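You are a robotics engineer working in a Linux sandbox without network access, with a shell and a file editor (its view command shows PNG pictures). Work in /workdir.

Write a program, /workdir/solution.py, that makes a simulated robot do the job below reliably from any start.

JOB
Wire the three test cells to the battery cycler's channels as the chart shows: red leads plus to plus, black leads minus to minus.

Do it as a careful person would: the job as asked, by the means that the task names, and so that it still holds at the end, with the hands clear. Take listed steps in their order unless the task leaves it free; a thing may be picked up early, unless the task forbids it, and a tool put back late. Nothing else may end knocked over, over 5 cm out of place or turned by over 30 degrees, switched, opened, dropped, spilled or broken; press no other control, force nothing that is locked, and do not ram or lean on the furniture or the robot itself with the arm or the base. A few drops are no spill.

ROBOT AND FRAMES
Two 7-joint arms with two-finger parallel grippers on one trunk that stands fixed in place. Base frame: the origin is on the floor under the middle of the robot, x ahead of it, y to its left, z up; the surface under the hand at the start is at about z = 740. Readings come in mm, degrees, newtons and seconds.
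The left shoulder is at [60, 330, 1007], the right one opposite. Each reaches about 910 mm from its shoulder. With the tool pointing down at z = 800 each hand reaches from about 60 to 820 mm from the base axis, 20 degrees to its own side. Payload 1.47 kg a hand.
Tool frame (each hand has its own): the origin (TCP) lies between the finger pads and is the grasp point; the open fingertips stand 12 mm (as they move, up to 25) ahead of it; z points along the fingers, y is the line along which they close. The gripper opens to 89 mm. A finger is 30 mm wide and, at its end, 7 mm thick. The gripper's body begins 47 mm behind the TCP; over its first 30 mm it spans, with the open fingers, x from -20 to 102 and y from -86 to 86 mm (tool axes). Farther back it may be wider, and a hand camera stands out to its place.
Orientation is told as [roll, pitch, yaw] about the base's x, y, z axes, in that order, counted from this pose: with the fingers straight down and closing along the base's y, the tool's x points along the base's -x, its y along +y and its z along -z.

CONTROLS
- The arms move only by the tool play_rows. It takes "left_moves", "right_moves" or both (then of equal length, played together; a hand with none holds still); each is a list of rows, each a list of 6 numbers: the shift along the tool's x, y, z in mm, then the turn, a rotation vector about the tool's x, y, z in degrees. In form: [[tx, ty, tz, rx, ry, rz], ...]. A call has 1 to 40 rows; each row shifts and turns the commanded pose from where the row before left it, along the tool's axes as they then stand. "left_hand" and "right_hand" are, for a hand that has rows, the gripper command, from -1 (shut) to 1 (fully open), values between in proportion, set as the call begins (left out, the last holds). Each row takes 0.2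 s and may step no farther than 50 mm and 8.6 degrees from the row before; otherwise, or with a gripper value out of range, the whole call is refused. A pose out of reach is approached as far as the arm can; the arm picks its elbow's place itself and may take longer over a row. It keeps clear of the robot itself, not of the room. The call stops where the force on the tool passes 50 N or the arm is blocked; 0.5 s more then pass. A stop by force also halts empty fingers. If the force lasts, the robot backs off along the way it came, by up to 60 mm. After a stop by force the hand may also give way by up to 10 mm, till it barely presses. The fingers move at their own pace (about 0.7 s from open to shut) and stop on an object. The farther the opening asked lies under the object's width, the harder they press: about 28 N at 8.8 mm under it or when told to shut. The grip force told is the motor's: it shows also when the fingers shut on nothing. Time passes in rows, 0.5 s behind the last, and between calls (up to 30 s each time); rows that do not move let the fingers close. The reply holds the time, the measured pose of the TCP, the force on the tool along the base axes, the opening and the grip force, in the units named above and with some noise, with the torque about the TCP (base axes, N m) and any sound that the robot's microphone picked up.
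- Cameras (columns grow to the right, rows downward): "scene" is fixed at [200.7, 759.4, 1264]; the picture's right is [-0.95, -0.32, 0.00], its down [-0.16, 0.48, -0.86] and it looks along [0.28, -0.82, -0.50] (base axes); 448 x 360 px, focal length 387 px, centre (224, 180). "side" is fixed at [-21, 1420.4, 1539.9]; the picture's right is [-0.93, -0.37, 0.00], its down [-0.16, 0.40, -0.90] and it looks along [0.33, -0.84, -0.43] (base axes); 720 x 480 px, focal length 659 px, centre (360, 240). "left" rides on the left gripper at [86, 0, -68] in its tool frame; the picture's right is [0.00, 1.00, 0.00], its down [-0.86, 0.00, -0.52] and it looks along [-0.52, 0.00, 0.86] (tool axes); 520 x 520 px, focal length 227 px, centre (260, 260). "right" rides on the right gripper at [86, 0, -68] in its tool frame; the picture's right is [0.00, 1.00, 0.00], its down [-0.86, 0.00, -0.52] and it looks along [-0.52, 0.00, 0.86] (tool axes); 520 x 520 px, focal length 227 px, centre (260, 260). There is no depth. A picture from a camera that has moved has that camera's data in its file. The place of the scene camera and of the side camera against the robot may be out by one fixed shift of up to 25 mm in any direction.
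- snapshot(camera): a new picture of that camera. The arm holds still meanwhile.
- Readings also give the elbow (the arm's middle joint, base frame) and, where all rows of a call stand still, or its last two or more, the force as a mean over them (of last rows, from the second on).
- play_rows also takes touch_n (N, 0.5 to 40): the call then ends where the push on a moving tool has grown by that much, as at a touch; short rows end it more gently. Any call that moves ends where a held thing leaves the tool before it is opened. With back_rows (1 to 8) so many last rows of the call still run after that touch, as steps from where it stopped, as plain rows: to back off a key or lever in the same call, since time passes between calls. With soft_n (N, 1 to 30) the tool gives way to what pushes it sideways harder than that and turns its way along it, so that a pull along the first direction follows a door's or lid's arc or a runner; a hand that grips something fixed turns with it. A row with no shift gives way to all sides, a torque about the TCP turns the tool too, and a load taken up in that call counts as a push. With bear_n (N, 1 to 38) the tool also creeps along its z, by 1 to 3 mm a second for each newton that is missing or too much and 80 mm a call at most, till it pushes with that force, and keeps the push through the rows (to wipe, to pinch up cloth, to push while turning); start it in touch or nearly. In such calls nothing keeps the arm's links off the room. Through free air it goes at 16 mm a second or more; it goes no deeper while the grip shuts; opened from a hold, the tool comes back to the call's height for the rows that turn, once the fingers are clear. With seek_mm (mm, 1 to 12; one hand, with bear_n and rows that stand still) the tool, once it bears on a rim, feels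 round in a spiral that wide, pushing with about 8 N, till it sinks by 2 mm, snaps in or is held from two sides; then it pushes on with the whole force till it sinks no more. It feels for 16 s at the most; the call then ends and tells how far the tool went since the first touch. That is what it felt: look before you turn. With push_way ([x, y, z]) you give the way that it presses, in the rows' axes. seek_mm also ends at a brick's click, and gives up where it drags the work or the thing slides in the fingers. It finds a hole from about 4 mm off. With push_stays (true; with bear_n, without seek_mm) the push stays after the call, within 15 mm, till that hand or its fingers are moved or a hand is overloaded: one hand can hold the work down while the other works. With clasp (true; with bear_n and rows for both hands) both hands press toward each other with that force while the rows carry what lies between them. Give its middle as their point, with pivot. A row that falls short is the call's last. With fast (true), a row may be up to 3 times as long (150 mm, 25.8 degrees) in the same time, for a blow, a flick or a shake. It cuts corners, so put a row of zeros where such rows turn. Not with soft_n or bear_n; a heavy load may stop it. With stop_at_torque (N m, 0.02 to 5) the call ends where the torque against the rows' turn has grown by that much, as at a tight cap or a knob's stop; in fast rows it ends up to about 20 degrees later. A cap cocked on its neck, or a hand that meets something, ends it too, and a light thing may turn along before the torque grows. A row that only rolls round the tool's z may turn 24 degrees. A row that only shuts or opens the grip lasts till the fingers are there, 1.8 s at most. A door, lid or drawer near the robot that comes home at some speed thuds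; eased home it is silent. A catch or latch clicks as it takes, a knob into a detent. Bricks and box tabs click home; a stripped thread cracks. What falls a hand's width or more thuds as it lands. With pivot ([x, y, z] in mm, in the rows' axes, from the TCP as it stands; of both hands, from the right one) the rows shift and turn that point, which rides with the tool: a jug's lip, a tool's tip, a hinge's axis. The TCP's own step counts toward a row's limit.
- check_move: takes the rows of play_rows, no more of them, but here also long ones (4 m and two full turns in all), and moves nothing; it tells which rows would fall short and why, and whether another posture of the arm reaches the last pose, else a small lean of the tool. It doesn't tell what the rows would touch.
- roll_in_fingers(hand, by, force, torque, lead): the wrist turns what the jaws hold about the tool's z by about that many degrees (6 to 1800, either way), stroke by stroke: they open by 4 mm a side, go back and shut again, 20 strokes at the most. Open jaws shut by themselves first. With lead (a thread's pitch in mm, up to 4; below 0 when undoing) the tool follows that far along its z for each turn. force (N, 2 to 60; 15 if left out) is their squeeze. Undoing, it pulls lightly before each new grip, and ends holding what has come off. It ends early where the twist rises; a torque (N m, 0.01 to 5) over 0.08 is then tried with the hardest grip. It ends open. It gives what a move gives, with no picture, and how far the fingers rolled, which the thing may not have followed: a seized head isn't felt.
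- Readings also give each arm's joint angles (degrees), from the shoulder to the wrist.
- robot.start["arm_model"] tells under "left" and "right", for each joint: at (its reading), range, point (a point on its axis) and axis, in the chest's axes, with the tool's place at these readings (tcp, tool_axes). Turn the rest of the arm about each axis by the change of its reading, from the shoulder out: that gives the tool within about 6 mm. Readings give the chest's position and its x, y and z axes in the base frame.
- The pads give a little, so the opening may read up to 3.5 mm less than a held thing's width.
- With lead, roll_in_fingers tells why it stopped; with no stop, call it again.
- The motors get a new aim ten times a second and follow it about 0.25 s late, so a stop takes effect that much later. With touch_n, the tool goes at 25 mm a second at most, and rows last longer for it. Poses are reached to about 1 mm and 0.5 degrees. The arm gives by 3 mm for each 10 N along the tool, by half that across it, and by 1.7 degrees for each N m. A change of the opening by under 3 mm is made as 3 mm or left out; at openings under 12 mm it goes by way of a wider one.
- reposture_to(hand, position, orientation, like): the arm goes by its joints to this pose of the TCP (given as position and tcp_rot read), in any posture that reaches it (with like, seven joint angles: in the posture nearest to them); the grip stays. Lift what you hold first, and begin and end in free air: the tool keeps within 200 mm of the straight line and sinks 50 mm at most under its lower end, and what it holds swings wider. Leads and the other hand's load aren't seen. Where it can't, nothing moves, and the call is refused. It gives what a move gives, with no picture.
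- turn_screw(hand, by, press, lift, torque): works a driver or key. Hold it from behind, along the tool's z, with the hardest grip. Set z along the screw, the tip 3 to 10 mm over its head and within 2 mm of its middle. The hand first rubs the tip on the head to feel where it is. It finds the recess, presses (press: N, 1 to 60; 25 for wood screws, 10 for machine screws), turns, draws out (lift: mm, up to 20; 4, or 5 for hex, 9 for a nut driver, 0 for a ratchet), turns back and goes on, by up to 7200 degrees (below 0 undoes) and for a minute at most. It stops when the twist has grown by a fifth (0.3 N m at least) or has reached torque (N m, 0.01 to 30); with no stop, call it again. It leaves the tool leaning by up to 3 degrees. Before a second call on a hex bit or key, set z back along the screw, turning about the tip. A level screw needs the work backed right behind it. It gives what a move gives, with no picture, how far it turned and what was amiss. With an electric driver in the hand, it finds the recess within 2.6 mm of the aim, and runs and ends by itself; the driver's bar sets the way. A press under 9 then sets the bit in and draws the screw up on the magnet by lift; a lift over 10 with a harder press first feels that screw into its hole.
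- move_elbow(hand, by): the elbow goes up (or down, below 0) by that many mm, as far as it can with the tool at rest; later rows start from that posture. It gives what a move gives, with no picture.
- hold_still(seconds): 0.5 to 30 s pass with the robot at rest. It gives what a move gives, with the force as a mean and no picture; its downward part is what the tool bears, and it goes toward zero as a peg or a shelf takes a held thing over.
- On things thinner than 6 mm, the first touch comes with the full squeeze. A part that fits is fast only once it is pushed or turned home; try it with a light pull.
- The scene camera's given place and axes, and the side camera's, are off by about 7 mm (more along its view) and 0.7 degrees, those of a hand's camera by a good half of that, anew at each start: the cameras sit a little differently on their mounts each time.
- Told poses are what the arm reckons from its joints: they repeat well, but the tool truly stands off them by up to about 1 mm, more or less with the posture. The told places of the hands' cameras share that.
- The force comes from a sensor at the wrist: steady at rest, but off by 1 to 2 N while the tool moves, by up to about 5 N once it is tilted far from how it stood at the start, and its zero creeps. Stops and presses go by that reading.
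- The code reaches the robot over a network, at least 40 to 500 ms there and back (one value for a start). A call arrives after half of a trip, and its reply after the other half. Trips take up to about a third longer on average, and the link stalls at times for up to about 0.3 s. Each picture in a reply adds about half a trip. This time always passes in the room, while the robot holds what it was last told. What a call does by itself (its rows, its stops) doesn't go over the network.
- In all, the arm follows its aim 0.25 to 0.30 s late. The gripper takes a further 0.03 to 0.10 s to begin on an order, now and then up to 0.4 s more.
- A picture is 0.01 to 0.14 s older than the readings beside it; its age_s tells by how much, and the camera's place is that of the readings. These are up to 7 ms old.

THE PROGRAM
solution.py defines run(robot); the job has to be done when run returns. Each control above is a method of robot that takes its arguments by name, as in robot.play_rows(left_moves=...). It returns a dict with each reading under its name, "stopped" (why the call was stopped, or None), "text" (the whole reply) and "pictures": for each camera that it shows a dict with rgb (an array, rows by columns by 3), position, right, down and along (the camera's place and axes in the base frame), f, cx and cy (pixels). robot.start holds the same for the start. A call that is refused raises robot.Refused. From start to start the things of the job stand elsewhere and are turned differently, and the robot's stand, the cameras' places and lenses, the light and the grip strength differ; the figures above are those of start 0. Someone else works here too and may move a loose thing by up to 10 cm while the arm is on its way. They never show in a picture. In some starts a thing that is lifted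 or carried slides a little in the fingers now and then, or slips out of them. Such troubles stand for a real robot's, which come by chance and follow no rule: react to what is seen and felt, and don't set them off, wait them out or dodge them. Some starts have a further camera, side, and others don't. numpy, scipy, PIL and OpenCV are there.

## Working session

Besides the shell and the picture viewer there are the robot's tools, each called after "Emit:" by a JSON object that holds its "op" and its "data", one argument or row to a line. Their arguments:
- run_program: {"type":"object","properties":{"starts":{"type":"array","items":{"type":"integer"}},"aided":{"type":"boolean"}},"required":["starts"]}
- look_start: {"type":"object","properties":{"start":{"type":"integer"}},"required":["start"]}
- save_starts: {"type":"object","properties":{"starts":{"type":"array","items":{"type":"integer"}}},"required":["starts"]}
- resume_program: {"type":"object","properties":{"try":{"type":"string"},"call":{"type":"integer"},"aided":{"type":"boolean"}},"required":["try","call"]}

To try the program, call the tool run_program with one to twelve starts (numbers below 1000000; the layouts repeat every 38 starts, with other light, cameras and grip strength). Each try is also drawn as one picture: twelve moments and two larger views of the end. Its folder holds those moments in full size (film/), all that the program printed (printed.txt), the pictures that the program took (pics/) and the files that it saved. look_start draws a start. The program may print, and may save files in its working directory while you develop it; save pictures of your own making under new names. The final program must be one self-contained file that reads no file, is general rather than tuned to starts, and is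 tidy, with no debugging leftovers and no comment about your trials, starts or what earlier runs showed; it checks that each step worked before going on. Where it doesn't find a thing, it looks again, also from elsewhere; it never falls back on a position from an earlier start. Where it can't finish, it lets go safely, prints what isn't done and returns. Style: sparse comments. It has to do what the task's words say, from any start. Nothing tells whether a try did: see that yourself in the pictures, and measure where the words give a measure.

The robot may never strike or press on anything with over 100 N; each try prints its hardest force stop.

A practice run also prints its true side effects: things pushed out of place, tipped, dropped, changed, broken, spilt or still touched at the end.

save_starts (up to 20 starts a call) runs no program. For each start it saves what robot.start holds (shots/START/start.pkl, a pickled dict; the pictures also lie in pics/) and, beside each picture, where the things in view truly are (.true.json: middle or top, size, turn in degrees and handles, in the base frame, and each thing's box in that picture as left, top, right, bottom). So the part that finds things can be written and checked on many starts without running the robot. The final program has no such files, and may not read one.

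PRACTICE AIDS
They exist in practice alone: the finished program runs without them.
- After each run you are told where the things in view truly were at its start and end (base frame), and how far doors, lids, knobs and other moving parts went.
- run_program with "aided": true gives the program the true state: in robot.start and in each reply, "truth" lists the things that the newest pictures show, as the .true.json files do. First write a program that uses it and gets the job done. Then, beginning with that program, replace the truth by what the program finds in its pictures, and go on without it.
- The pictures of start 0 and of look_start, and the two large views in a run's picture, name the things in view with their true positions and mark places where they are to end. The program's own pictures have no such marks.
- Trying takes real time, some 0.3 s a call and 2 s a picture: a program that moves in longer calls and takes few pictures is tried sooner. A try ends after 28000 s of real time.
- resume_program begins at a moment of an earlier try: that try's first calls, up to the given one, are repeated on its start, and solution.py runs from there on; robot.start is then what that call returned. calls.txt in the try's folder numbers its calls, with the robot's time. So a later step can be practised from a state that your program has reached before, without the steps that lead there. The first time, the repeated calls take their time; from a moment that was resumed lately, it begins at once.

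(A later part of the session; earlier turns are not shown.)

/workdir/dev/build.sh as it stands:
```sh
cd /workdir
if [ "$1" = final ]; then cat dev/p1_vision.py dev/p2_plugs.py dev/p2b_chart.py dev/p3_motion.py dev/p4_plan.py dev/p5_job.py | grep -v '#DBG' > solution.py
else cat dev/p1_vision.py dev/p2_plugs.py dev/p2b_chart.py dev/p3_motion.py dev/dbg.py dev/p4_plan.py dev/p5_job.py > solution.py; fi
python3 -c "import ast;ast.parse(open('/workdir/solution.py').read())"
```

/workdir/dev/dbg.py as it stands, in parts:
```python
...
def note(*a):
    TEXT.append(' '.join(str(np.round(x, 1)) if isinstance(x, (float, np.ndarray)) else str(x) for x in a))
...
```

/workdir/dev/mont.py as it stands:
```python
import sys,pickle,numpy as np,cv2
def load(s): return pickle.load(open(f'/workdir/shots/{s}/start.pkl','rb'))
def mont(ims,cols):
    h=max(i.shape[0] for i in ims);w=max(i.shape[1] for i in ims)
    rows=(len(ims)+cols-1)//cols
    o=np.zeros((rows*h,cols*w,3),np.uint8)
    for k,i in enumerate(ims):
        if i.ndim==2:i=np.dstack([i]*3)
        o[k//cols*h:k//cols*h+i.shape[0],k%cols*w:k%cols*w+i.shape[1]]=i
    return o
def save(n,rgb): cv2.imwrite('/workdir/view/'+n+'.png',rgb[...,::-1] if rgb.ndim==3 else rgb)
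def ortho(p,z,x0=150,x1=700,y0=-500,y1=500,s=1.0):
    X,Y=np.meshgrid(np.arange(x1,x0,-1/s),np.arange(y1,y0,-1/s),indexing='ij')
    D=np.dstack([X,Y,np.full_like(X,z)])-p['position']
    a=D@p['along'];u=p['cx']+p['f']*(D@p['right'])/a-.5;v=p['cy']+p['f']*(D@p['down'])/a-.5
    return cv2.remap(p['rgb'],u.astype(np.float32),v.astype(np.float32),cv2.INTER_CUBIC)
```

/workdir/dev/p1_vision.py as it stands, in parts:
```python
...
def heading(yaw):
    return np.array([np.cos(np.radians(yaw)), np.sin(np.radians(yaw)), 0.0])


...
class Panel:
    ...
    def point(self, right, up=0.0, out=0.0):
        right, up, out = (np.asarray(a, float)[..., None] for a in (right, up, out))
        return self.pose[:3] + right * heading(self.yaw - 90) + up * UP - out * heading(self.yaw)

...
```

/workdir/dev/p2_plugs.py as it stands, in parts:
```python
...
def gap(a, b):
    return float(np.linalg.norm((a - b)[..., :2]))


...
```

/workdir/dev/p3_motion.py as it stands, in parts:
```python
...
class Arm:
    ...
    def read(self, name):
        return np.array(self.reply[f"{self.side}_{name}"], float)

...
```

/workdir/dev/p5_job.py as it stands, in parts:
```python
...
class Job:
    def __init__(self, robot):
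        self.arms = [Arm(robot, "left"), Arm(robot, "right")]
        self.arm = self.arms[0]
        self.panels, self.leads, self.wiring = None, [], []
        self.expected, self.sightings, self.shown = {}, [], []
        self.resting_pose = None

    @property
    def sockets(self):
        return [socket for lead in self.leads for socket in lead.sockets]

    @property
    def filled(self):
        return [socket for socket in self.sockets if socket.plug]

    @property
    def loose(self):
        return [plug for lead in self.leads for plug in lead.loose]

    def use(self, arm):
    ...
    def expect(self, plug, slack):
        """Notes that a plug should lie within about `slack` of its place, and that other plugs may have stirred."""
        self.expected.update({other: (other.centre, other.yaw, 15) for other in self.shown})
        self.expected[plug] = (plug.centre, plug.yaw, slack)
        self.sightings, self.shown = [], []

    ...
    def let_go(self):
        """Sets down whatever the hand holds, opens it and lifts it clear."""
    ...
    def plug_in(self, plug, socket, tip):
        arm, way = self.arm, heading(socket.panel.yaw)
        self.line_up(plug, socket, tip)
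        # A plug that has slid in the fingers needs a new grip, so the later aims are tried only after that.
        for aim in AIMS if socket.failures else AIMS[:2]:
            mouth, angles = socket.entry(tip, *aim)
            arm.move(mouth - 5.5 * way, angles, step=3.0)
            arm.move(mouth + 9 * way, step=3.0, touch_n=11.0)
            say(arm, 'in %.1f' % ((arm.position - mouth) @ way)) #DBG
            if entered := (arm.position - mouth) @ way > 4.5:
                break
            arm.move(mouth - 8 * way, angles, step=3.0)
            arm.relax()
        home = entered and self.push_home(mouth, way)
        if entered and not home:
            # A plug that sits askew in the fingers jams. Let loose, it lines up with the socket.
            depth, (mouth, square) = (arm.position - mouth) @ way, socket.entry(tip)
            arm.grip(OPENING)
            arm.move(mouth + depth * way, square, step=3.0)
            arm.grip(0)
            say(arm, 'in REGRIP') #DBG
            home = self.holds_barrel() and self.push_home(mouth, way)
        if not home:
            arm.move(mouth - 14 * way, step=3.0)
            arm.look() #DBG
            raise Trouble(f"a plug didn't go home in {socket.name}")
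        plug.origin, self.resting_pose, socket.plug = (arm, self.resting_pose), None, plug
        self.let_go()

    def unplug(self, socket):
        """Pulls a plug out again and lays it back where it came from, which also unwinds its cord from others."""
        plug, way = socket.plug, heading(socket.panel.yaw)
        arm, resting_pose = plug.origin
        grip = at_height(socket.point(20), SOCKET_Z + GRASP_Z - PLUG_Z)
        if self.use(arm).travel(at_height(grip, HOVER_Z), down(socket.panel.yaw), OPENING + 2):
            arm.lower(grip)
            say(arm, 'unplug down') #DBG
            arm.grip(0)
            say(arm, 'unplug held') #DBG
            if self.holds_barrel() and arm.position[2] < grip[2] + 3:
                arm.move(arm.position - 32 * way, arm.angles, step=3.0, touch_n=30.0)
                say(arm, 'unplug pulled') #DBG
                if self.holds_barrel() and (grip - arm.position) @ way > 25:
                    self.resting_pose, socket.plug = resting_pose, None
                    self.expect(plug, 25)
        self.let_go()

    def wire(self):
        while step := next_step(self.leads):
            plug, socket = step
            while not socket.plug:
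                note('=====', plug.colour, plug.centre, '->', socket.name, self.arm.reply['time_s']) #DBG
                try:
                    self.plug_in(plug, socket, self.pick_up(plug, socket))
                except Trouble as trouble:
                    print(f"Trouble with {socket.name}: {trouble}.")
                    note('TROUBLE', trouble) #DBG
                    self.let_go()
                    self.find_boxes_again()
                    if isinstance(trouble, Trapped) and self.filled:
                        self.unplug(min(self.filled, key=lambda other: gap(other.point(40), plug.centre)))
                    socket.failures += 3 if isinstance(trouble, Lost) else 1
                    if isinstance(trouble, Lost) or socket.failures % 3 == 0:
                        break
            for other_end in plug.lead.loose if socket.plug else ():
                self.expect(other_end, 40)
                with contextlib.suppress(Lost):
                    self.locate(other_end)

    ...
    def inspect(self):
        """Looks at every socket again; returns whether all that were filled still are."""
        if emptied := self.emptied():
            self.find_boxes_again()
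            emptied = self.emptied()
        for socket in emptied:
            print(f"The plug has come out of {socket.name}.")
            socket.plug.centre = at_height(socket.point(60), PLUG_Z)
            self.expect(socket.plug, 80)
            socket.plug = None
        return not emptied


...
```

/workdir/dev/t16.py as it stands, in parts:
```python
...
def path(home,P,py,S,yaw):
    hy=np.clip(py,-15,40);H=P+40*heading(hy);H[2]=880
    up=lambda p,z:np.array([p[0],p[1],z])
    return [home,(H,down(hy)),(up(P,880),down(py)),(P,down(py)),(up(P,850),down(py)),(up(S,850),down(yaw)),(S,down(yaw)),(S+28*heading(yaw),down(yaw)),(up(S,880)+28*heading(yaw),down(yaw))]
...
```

```bash
cd /workdir; for s in 117 121; do echo "--- $s"; grep -n "SHIFT\|=====\|TROUBLE\|moved\|carry\|BAD\|ALARM\|NO WAY\|unplug\|^drawn" runs/033_start$s/notes.txt | cut -c1-200 | tail -$([ $s = 117 ] && echo 48 || echo 40); done; python3 - <<'E'
import pickle,sys
sys.path.insert(0,'/workdir/dev')
from mont import *
S=pickle.load(open('/workdir/runs/033_start117/scenes.pkl','rb'))+pickle.load(open('/workdir/runs/033_start121/scenes.pkl','rb'))
save('a',mont(S,7))
E
```

```text
--- 117
141:===== red [565.  -27.8 746.5] -> cell A + 448.6
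151:===== black [ 527.7 -170.2  746.5] -> cell A - 491.4
153:moved black [ 527.7 -170.2  746.5] [ 555.6 -170.5  746.5] -28.6 92.3
154:ALARM [  37.   72.   48.   21.  -45.   93. -128.] 497.6 l [566.0, -170.0, 887.6] [-0.1, 0.1, -0.1] F [0.1, -0.2, 0.1] M [0.05, 0.03, -0.01] w 20.1 0.0 left hand out of reach, approached as far as 
159:SHIFT black [ 555.2 -169.4  746.5] -27.0 hold [ 533.8 -158.5  746.5] -27.0 20.0 0.0 0.0 goal [ 480.7 -144.3  746.5] 15.0 32.6 after [ 504.2 -149.2  746.5]
162:drawn 518.6 r [481.4, -144.6, 772.8] [0.1, -0.1, -12.1] F [0.3, -0.5, -0.1] M [0.08, 0.04, 0.0] w 12.8 28.0
174:===== black [ 500.6 -340.4  746.5] -> cell D - 578.0
186:moved black [ 523.3 -290.7  746.5] [ 548.2 -282.9  746.5] -13.3 96.3
187:===== red [ 539.9 -195.9  746.5] -> CH 4 + 613.6
197:===== red [ 569.2 -228.1  746.5] -> cell D + 645.4
202:BOXSHIFT cell D + [ 17.6 -59.    0. ]
203:carry stop 667.9 r [601.2, -397.2, 835.9] [-0.3, -0.1, -3.8] F [-0.1, -0.1, -0.5] M [0.03, -0.02, 0.0] w 12.8 27.7 stopped in row 7 (right hand): the force on the tool changed by as much as was as
204:TROUBLE a red lead caught on something
218:===== red [ 569.5 -228.   746.5] -> cell D + 707.8
220:moved black [ 558.6 -279.1  746.5] [ 576.3 -334.5  746.5] -27.8 98.3
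228:===== black [ 576.3 -334.5  746.5] -> CH 4 - 740.3
231:moved black [ 576.3 -334.5  746.5] [ 616.6 -360.5  746.5] -10.7 52.9
235:SHIFT black [ 605.8 -358.9  746.5] -17.1 hold [ 566.  -345.7  746.5] -20.1 14.0 42.0 262.4 goal [ 496.  -467.   746.5] 0.0 366.3 after [ 525.9 -437.5  746.5]
240:SHIFT black [ 606.8 -356.5  746.5] -22.3 hold [ 522.1 -320.9  746.5] -19.3 14.0 92.0 209.2 goal [ 485.8 -185.7  746.5] 0.0 375.5 after [ 539.  -260.7  746.5]
243:drawn 777.8 r [521.2, -304.2, 776.6] [-0.2, -0.6, -19.9] F [2.3, -1.2, 0.5] M [-0.01, 0.02, 0.0] w 3.6 27.4 stopped in row 1 (right hand): the force on the tool changed by as much as was asked; th
248:SHIFT black [ 604.2 -359.6  746.5] -23.6 hold [ 548.2 -333.1  746.5] -26.6 14.0 62.0 173.9 goal [ 511.9 -197.9  746.5] 0.0 305.7 after [ 542.7 -251.7  746.5]
253:SHIFT black [ 604.7 -360.6  746.5] -28.4 hold [ 523.  -318.4  746.5] -22.4 14.0 92.0 214.6 goal [ 486.8 -183.2  746.5] 0.0 393.1 after [ 537.7 -259.8  746.5]
256:drawn 822.2 r [521.6, -296.9, 776.4] [0.3, -1.0, -22.4] F [2.2, -1.6, 1.1] M [-0.01, -0.04, -0.02] w 3.2 27.5 stopped in row 1 (right hand): the force on the tool changed by as much as was asked; 
258:TROUBLE a black plug couldn't be got clear of the cords
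271:unplug down 861.0 r [615.7, -378.6, 810.6] [0.0, 0.1, -5.1] F [0.2, -0.3, -0.1] M [0.04, 0.03, 0.0] w 21.9 0.0
272:unplug held 862.0 r [615.7, -378.7, 810.6] [0.0, 0.1, -5.1] F [0.1, -0.2, 0.0] M [0.02, 0.0, -0.01] w 12.8 27.8
273:unplug pulled 864.9 r [583.7, -375.7, 811.8] [0.0, 0.1, -5.1] F [0.2, -0.4, 0.0] M [0.06, 0.02, 0.0] w 12.8 27.6 heard: pop
275:===== black [ 604.7 -360.6  746.5] -> CH 4 - 885.1
277:moved black [ 500.2 -340.7  746.5] [ 536.8 -357.   746.5] 21.7 94.8
280:SHIFT black [ 600.7 -354.4  746.5] -30.0 hold [ 546.4 -324.5  746.5] -27.0 14.0 62.0 187.4 goal [ 520.5 -227.9  746.5] 0.0 325.0 after [ 553.7 -280.3  746.5]
283:drawn 903.0 r [544.9, -308.2, 775.9] [0.1, -0.7, -27.7] F [2.2, -1.5, 0.6] M [0.01, 0.0, -0.01] w 4.1 28.1 stopped in row 1 (right hand): the force on the tool changed by as much as was asked; the
289:SHIFT black [ 602.4 -344.1  746.5] -14.3 hold [ 387.8 -261.9  746.5] -11.3 14.0 232.0 127.4 goal [ 317.8 -140.6  746.5] 0.0 585.6 after [ 506.6 -275.6  746.5]
295:SHIFT black [ 602.8 -344.5  746.5] -13.0 hold [ 387.3 -262.3  746.5] -13.0 14.0 232.0 182.1 goal [ 317.3 -141.   746.5] 0.0 567.8 after [ 506.2 -275.7  746.5]
301:SHIFT black [ 602.3 -344.7  746.5] -13.0 hold [ 387.  -262.3  746.5] -13.0 14.0 232.0 242.5 goal [ 350.7 -127.1  746.5] 0.0 640.0 after [ 526.2 -278.9  746.5]
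308:SHIFT black [ 602.3 -344.4  746.5] -13.4 hold [ 414.  -274.5  746.5] -14.4 24.9 202.0 303.1 goal [ 344.  -153.2  746.5] 0.0 669.6 after [ 506.4 -273.4  746.5]
311:drawn 995.8 r [408.5, -259.5, 774.7] [0.2, -0.3, -14.6] F [3.7, -1.4, 0.5] M [-0.01, -0.06, -0.03] w 3.6 27.7 stopped in row 1 (right hand): the force on the tool changed by as much as was asked; 
313:TROUBLE a black plug couldn't be got clear of the cords
326:unplug down 1034.2 r [617.6, -342.5, 809.5] [-0.3, 0.3, -5.2] F [0.1, -0.1, 0.1] M [0.03, 0.01, 0.0] w 21.6 0.0
327:unplug held 1035.2 r [617.5, -340.6, 809.7] [-0.1, 0.2, -5.0] F [0.2, 2.6, 0.1] M [0.04, -0.02, 0.07] w 12.8 27.9
328:unplug pulled 1038.2 r [584.3, -339.5, 810.0] [-0.3, 0.2, -5.2] F [0.3, -0.1, 0.1] M [0.01, 0.02, 0.0] w 12.8 27.1 heard: pop
330:===== black [ 602.3 -344.4  746.5] -> CH 4 - 1058.4
333:moved black [ 602.3 -344.4  746.5] [ 569.2 -335.2  746.5] -21.7 95.9
336:SHIFT black [ 569.  -335.4  746.5] -22.1 hold [ 558.8 -331.3  746.5] -22.1 20.0 0.0 0.8 goal [ 488.8 -452.5  746.5] 10.1 37.2 after [ 499.5 -454.8  746.5]
339:drawn 1080.0 r [547.2, -355.8, 776.9] [0.0, -0.6, -20.3] F [-0.3, 0.1, 0.3] M [0.02, -0.03, -0.01] w 12.8 28.0 stopped in row 2 (right hand): the force on the tool changed by as much as was asked;
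351:===== red [ 593.4 -228.1  746.5] -> cell D + 1128.2
355:SHIFT red [ 591.4 -231.8  746.5] 30.5 hold [ 588.  -233.8  746.5] 30.5 20.0 0.0 0.0 goal [ 568.2 -253.6  746.5] -18.5 14.6 after [ 572.1 -252.8  746.5]
358:drawn 1147.6 r [568.5, -253.7, 772.6] [-0.2, -0.4, 12.2] F [0.3, 0.2, -0.2] M [-0.04, 0.04, 0.0] w 12.8 28.3
364:===== black [ 558.9 -370.5  746.5] -> cell D - 1171.5
--- 121
113:BOXSHIFT cell B + [-72.3 -50.8   0. ]
115:TROUBLE cell B + didn't show ahead of the pin
128:===== red [481.7 231.8 746.5] -> cell B + 402.0
139:===== black [561.  111.4 746.5] -> CH 1 - 437.6
149:===== red [484.7 296.1 746.5] -> CH 1 + 469.3
159:===== red [535.2  30.  746.5] -> cell A + 506.7
163:SHIFT red [535.8  30.5 746.5] 19.2 hold [519.8  24.9 746.5] 19.2 20.0 0.0 0.0 goal [505.8   0.7 746.5] -7.2 19.5 after [522.4   4.2 746.5]
166:drawn 522.8 l [505.5, 0.6, 773.8] [-0.1, 0.0, 12.2] F [-0.3, 0.1, 0.4] M [0.02, -0.05, 0.0] w 12.9 27.6
176:===== black [527.3 -96.6 746.5] -> cell A - 571.2
178:moved red [ 522.3 -222.   746.5] [ 540.8 -237.3  746.5] -44.5 97.2
179:moved black [527.3 -96.6 746.5] [566.8 -95.8 746.5] -63.2 91.9
183:SHIFT black [567.3 -96.1 746.5] -61.4 hold [515.2  13.5 746.5] -70.4 14.0 122.0 58.1 goal [380.   49.7 746.5] 0.0 156.3 after [476.2 -25.2 746.5]
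186:drawn 592.8 l [495.9, 17.0, 774.5] [0.0, -0.3, -70.3] F [2.0, -3.4, 0.5] M [0.0, -0.09, 0.04] w 3.6 27.6 stopped in row 1 (left hand): the force on the tool changed by as much as was asked; the co
192:SHIFT black [569.2 -96.  746.5] -60.8 hold [516.8  13.7 746.5] -66.8 14.0 122.0 86.1 goal [395.5  83.7 746.5] 0.0 223.1 after [480.3  -4.  746.5]
195:drawn 628.6 l [503.7, 18.4, 774.8] [0.1, -0.5, -66.7] F [1.5, -3.0, 0.3] M [0.01, -0.06, 0.03] w 3.3 27.8 stopped in row 1 (left hand): the force on the tool changed by as much as was asked; the c
197:TROUBLE a black plug couldn't be got clear of the cords
211:unplug down 671.9 r [606.7, -105.0, 810.4] [0.1, 0.2, 0.0] F [-0.4, 0.8, 0.1] M [-0.11, -0.06, 0.0] w 22.1 0.1
212:unplug held 673.1 r [606.9, -106.0, 810.3] [0.1, 0.2, -0.1] F [0.0, -0.9, 0.0] M [-0.17, -0.01, -0.05] w 12.9 28.1
213:unplug pulled 676.8 r [573.4, -105.8, 810.6] [0.1, 0.2, 0.0] F [0.0, 0.8, 0.3] M [-0.11, 0.0, -0.02] w 12.9 27.8 heard: pop
215:===== black [569.2 -96.  746.5] -> cell A - 695.5
220:SHIFT black [566.  -98.3 746.5] -68.0 hold [ 568.2 -103.9  746.5] -28.0 45.2 0.0 83.4 goal [469.2  -4.9 746.5] 16.0 389.4 after [463.4  -3.7 746.5]
223:drawn 724.5 l [469.1, -5.5, 772.9] [0.2, 0.1, -12.3] F [-0.6, -0.7, 0.0] M [0.11, -0.1, 0.01] w 12.9 28.0
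226:moved black [463.4  -3.7 746.5] [494.  -71.6 746.5] -75.5 96.5
230:SHIFT black [494.6 -71.  746.5] -74.6 hold [490.1 -54.6 746.5] -74.6 20.0 0.0 0.0 goal [368.8  15.4 746.5] 62.6 115.8 after [385.5  11.8 746.5]
233:drawn 759.9 l [369.7, 15.9, 773.8] [-0.1, -0.4, -11.9] F [-0.7, -0.8, 0.1] M [0.14, -0.1, -0.02] w 13.2 28.1
237:moved black [385.5  11.8 746.5] [382.4 -15.5 746.5] -68.6 94.2
240:SHIFT black [382.4 -15.5 746.5] -68.6 hold [381.  -11.7 746.5] -68.6 20.0 0.0 0.0 goal [381.   16.3 746.5] 56.6 94.4 after [384.9  15.4 746.5]
243:drawn 793.0 l [381.2, 17.0, 773.3] [0.1, -0.2, -12.2] F [-0.5, -0.8, -0.2] M [0.14, -0.1, -0.01] w 12.9 27.6
249:===== black [555.2 -29.5 746.5] -> CH 3 - 824.6
254:SHIFT black [554.2 -31.2 746.5] -52.0 hold [543.7 -17.8 746.5] -72.0 30.9 0.0 179.6 goal [447.1   8.1 746.5] 60.0 231.7 after [463.7   4.5 746.5]
257:drawn 851.1 r [465.5, 3.6, 774.8] [0.4, -0.3, -21.3] F [2.1, 0.6, 0.2] M [-0.12, -0.07, -0.03] w 12.9 28.1 stopped in row 9 (right hand): the force on the tool changed by as much as was asked; the
262:SHIFT black [508.7 -11.5 746.5] -64.7 hold [519.  -33.2 746.5] -64.7 20.0 0.0 412.7 goal [432.4  16.8 746.5] 52.7 451.9 after [408.9  21.8 746.5]
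265:drawn 883.6 r [432.6, 17.4, 773.4] [0.2, 0.1, -12.0] F [0.3, 0.5, -0.1] M [-0.03, -0.02, -0.03] w 12.9 28.4
275:===== red [ 540.7 -236.9  746.5] -> cell D + 928.9
280:BOXSHIFT cell D + [-70.1 -31.1   0. ]
282:TROUBLE cell D + didn't show ahead of the pin
296:===== red [ 539.5 -238.6  746.5] -> cell D + 991.9
305:===== black [ 554.  -396.9  746.5] -> CH 4 - 1022.6
309:SHIFT black [ 554.1 -397.3  746.5] 5.2 hold [ 550.1 -397.6  746.5] 5.2 20.0 0.0 0.0 goal [ 530.3 -417.4  746.5] 0.0 9.6 after [ 534.3 -417.1  746.5]
312:drawn 1039.4 r [530.4, -417.2, 773.3] [0.1, 0.1, 5.6] F [0.0, 0.9, 0.1] M [-0.15, -0.01, 0.0] w 12.9 27.9
```

View /workdir/view/a.png

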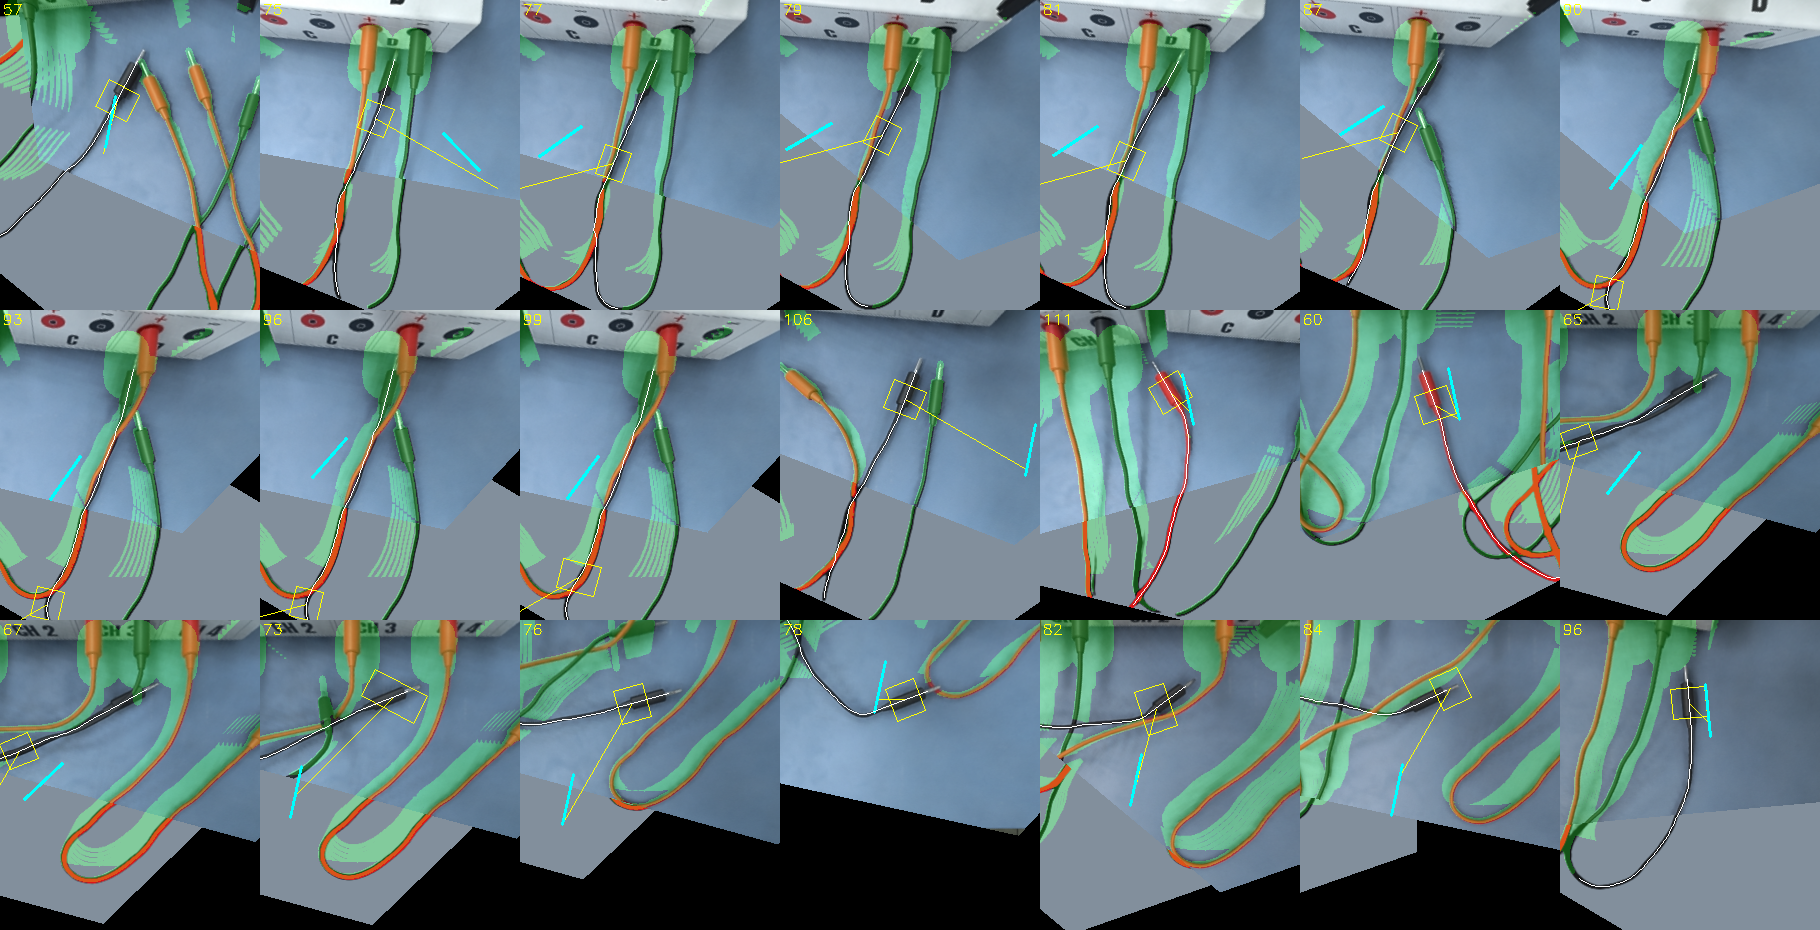

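```bash
cd /workdir/dev; python3 - <<'E'
def sub(f,a,b):
    s=open(f).read(); assert s.count(a)==1,(f,a,s.count(a)); open(f,'w').write(s.replace(a,b))
sub('p5_job.py','''    @property
    def filled(self):
        return [socket for socket in self.sockets if socket.plug]

''','')
sub('p5_job.py','''        self.panels, self.leads, self.wiring = None, [], []
''','''        self.panels, self.leads, self.wiring = None, [], []
        self.filled = []  # the sockets with plugs in them, the latest first
''')
sub('p5_job.py','''        plug.origin, self.resting_pose, socket.plug = (arm, self.resting_pose), None, plug
        self.let_go()

    def unplug(self, socket):
        """Pulls a plug out again and lays it back where it came from, which also unwinds its cord from others."""
        plug, way = socket.plug, heading(socket.panel.yaw)
        arm, resting_pose = plug.origin
''','''        plug.origin, self.resting_pose, socket.plug = (arm, self.resting_pose), None, plug
        self.filled.insert(0, socket)
        self.let_go()

    def vacate(self, socket, slack):
        self.expect(socket.plug, slack)
        self.filled.remove(socket)
        socket.plug = None

    def make_way(self, trapped):
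        """Undoes a late step near a trapped plug: that step's plug is laid back, which also unwinds its cord from others."""
        def doubt(socket):
            nearest = min(gap(end.point(40), trapped.centre) for end in socket.plug.lead.sockets)
            return nearest + 40 * self.filled.index(socket)

        socket = min(self.filled, key=doubt)
        (arm, resting_pose), way = socket.plug.origin, heading(socket.panel.yaw)
        note('unplug', socket.name) #DBG
''')
sub('p5_job.py','''                    self.resting_pose, socket.plug = resting_pose, None
                    self.expect(plug, 25)
''','''                    self.resting_pose = resting_pose
                    self.vacate(socket, 25)
''')
sub('p5_job.py','''self.unplug(min(self.filled, key=lambda other: gap(other.point(40), plug.centre)))''','self.make_way(plug)')
sub('p5_job.py','''            self.expect(socket.plug, 80)
            socket.plug = None
''','''            self.vacate(socket, 80)
''')
E
cd ..; sh dev/build.sh; awk 'length>125' dev/p?_*.py dev/p2b_chart.py | grep -v DBG; sed -n '/def plug_in/,$p' dev/p5_job.py
```

```text
        on_table = all(self.at(self.bare, plug.point(*np.mgrid[-30:31:2, side:side + 30:2])).mean() > 0.25 for side in (-38, 8))
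        spots = np.concatenate([np.mgrid[rear:front + 0.1:2, -half:half + 0.1:2].reshape(2, -1).T for rear, front, half in areas])
    def plug_in(self, plug, socket, tip):
        arm, way = self.arm, heading(socket.panel.yaw)
        self.line_up(plug, socket, tip)
        # A plug that has slid in the fingers needs a new grip, so the later aims are tried only after that.
        for aim in AIMS if socket.failures else AIMS[:2]:
            mouth, angles = socket.entry(tip, *aim)
            arm.move(mouth - 5.5 * way, angles, step=3.0)
            arm.move(mouth + 9 * way, step=3.0, touch_n=11.0)
            say(arm, 'in %.1f' % ((arm.position - mouth) @ way)) #DBG
            if entered := (arm.position - mouth) @ way > 4.5:
                break
            arm.move(mouth - 8 * way, angles, step=3.0)
            arm.relax()
        home = entered and self.push_home(mouth, way)
        if entered and not home:
            # A plug that sits askew in the fingers jams. Let loose, it lines up with the socket.
            depth, (mouth, square) = (arm.position - mouth) @ way, socket.entry(tip)
            arm.grip(OPENING)
            arm.move(mouth + depth * way, square, step=3.0)
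            arm.grip(0)
            say(arm, 'in REGRIP') #DBG
            home = self.holds_barrel() and self.push_home(mouth, way)
        if not home:
            arm.move(mouth - 14 * way, step=3.0)
            arm.look() #DBG
            raise Trouble(f"a plug didn't go home in {socket.name}")
        plug.origin, self.resting_pose, socket.plug = (arm, self.resting_pose), None, plug
        self.filled.insert(0, socket)
        self.let_go()

    def vacate(self, socket, slack):
        self.expect(socket.plug, slack)
        self.filled.remove(socket)
        socket.plug = None

    def make_way(self, trapped):
        """Undoes a late step near a trapped plug: that step's plug is laid back, which also unwinds its cord from others."""
        def doubt(socket):
            nearest = min(gap(end.point(40), trapped.centre) for end in socket.plug.lead.sockets)
            return nearest + 40 * self.filled.index(socket)

        socket = min(self.filled, key=doubt)
        (arm, resting_pose), way = socket.plug.origin, heading(socket.panel.yaw)
        note('unplug', socket.name) #DBG
        grip = at_height(socket.point(20), SOCKET_Z + GRASP_Z - PLUG_Z)
        if self.use(arm).travel(at_height(grip, HOVER_Z), down(socket.panel.yaw), OPENING + 2):
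            arm.lower(grip)
            say(arm, 'unplug down') #DBG
            arm.grip(0)
            say(arm, 'unplug held') #DBG
            if self.holds_barrel() and arm.position[2] < grip[2] + 3:
                arm.move(arm.position - 32 * way, arm.angles, step=3.0, touch_n=30.0)
                say(arm, 'unplug pulled') #DBG
                if self.holds_barrel() and (grip - arm.position) @ way > 25:
                    self.resting_pose = resting_pose
                    self.vacate(socket, 25)
        self.let_go()

    def wire(self):
        while step := next_step(self.leads):
            plug, socket = step
            while not socket.plug:
                note('=====', plug.colour, plug.centre, '->', socket.name, self.arm.reply['time_s']) #DBG
                try:
                    self.plug_in(plug, socket, self.pick_up(plug, socket))
                except Trouble as trouble:
                    print(f"Trouble with {socket.name}: {trouble}.")
                    note('TROUBLE', trouble) #DBG
                    self.let_go()
                    self.find_boxes_again()
                    if isinstance(trouble, Trapped) and self.filled:
                        self.make_way(plug)
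                    socket.failures += 3 if isinstance(trouble, Lost) else 1
                    if isinstance(trouble, Lost) or socket.failures % 3 == 0:
                        break
            for other_end in plug.lead.loose if socket.plug else ():
                self.expect(other_end, 40)
                with contextlib.suppress(Lost):
                    self.locate(other_end)

    def emptied(self):
        """The sockets that were filled, but look empty."""
        panels = sorted(self.panels, key=lambda panel: self.arm.stretch(panel.pose[:3]))
        views = {panel: self.face_view(panel) for panel in panels}
        return [socket for socket in self.filled if looks_empty(views[socket.panel], socket.panel, socket.index)]

    def inspect(self):
        """Looks at every socket again; returns whether all that were filled still are."""
        if emptied := self.emptied():
            self.find_boxes_again()
            emptied = self.emptied()
        for socket in emptied:
            print(f"The plug has come out of {socket.name}.")
            socket.plug.centre = at_height(socket.point(60), PLUG_Z)
            self.vacate(socket, 80)
        return not emptied


def run(robot):
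    job = Job(robot)
    try:
        job.survey()
        note(job.wiring, *[p.pose for p in job.panels], *[a.camera.correction for a in job.arms]) #DBG
        for _ in range(3):
            job.wire()
            if job.inspect():
                break
        undone = [socket.name for socket in job.sockets if not socket.plug]
        print(f"Not done: no plug in {', '.join(undone)}." if undone else "All three cells are wired.")
    except (Trouble, robot.Refused) as trouble:
        print(f"Not done: {trouble}.")
        job.let_go()
    finally: dump([p.pose for p in job.panels or []]) #DBG
    job.find_boxes_again() #DBG
    final(job) #DBG
    job.arm.go_home()
```

```bash
cd /workdir; ls; ls dev; cat dev/build.sh; wc -l dev/p*.py solution.py
```

```text
dev
pics
runs
shots
solution.py
start0
view
armmodel.py
base.py
blocked.py
boxshift.py
build.sh
cal0.py
cal1.py
crop.py
dbg.py
e1.py
e2.py
e3.py
e4.py
e5.py
e6.py
e7.py
e8.py
e9.py
final_v1.txt
ik.py
ins.pkl
ld.py
maps.py
mont.py
notes.sh
p1_vision.py
p2_new.py
p2_plugs.py
p2_v1.bak
p2_v2.bak
p2b_chart.py
p3_motion.py
p3_v2.bak
p3a_linkage.py
p4_plan.py
p4_v2.bak
p5_019.bak
p5_job.py
p5_v1.bak
p5_v2.bak
pinv.py
pm.py
scenes.py
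show.py
slip.py
sol_012.py
sum.sh
t1.py
t10.py
t11.py
t12.py
t13.py
t14.py
t15.py
t16.py
t17.py
t18.py
t19.py
t2.py
t20.py
t21.py
t22.py
t23.py
t24.py
t25.py
t26.py
t27.py
t28.py
t29.py
t3.py
t30.py
t31.py
t32.py
t33.py
t34.py
t35.py
t36.py
t37.py
t38.py
t39.py
t4.py
t40.py
t41.py
t42.py
t43.py
t44.py
t45.py
t46.py
t47.py
t5.py
t6.py
t7.py
t8.py
t9.py
tilt.py
x1.py
x2.py
xs.py
cd /workdir
if [ "$1" = final ]; then cat dev/p1_vision.py dev/p2_plugs.py dev/p2b_chart.py dev/p3_motion.py dev/p4_plan.py dev/p5_job.py | grep -v '#DBG' > solution.py
else cat dev/p1_vision.py dev/p2_plugs.py dev/p2b_chart.py dev/p3_motion.py dev/dbg.py dev/p4_plan.py dev/p5_job.py > solution.py; fi
python3 -c "import ast;ast.parse(open('/workdir/solution.py').read())"
   313 dev/p1_vision.py
   193 dev/p2_new.py
   211 dev/p2_plugs.py
    67 dev/p2b_chart.py
   196 dev/p3_motion.py
    44 dev/p3a_linkage.py
    91 dev/p4_plan.py
   524 dev/p5_job.py
    42 dev/pinv.py
    12 dev/pm.py
  1453 solution.py
  3146 total
```

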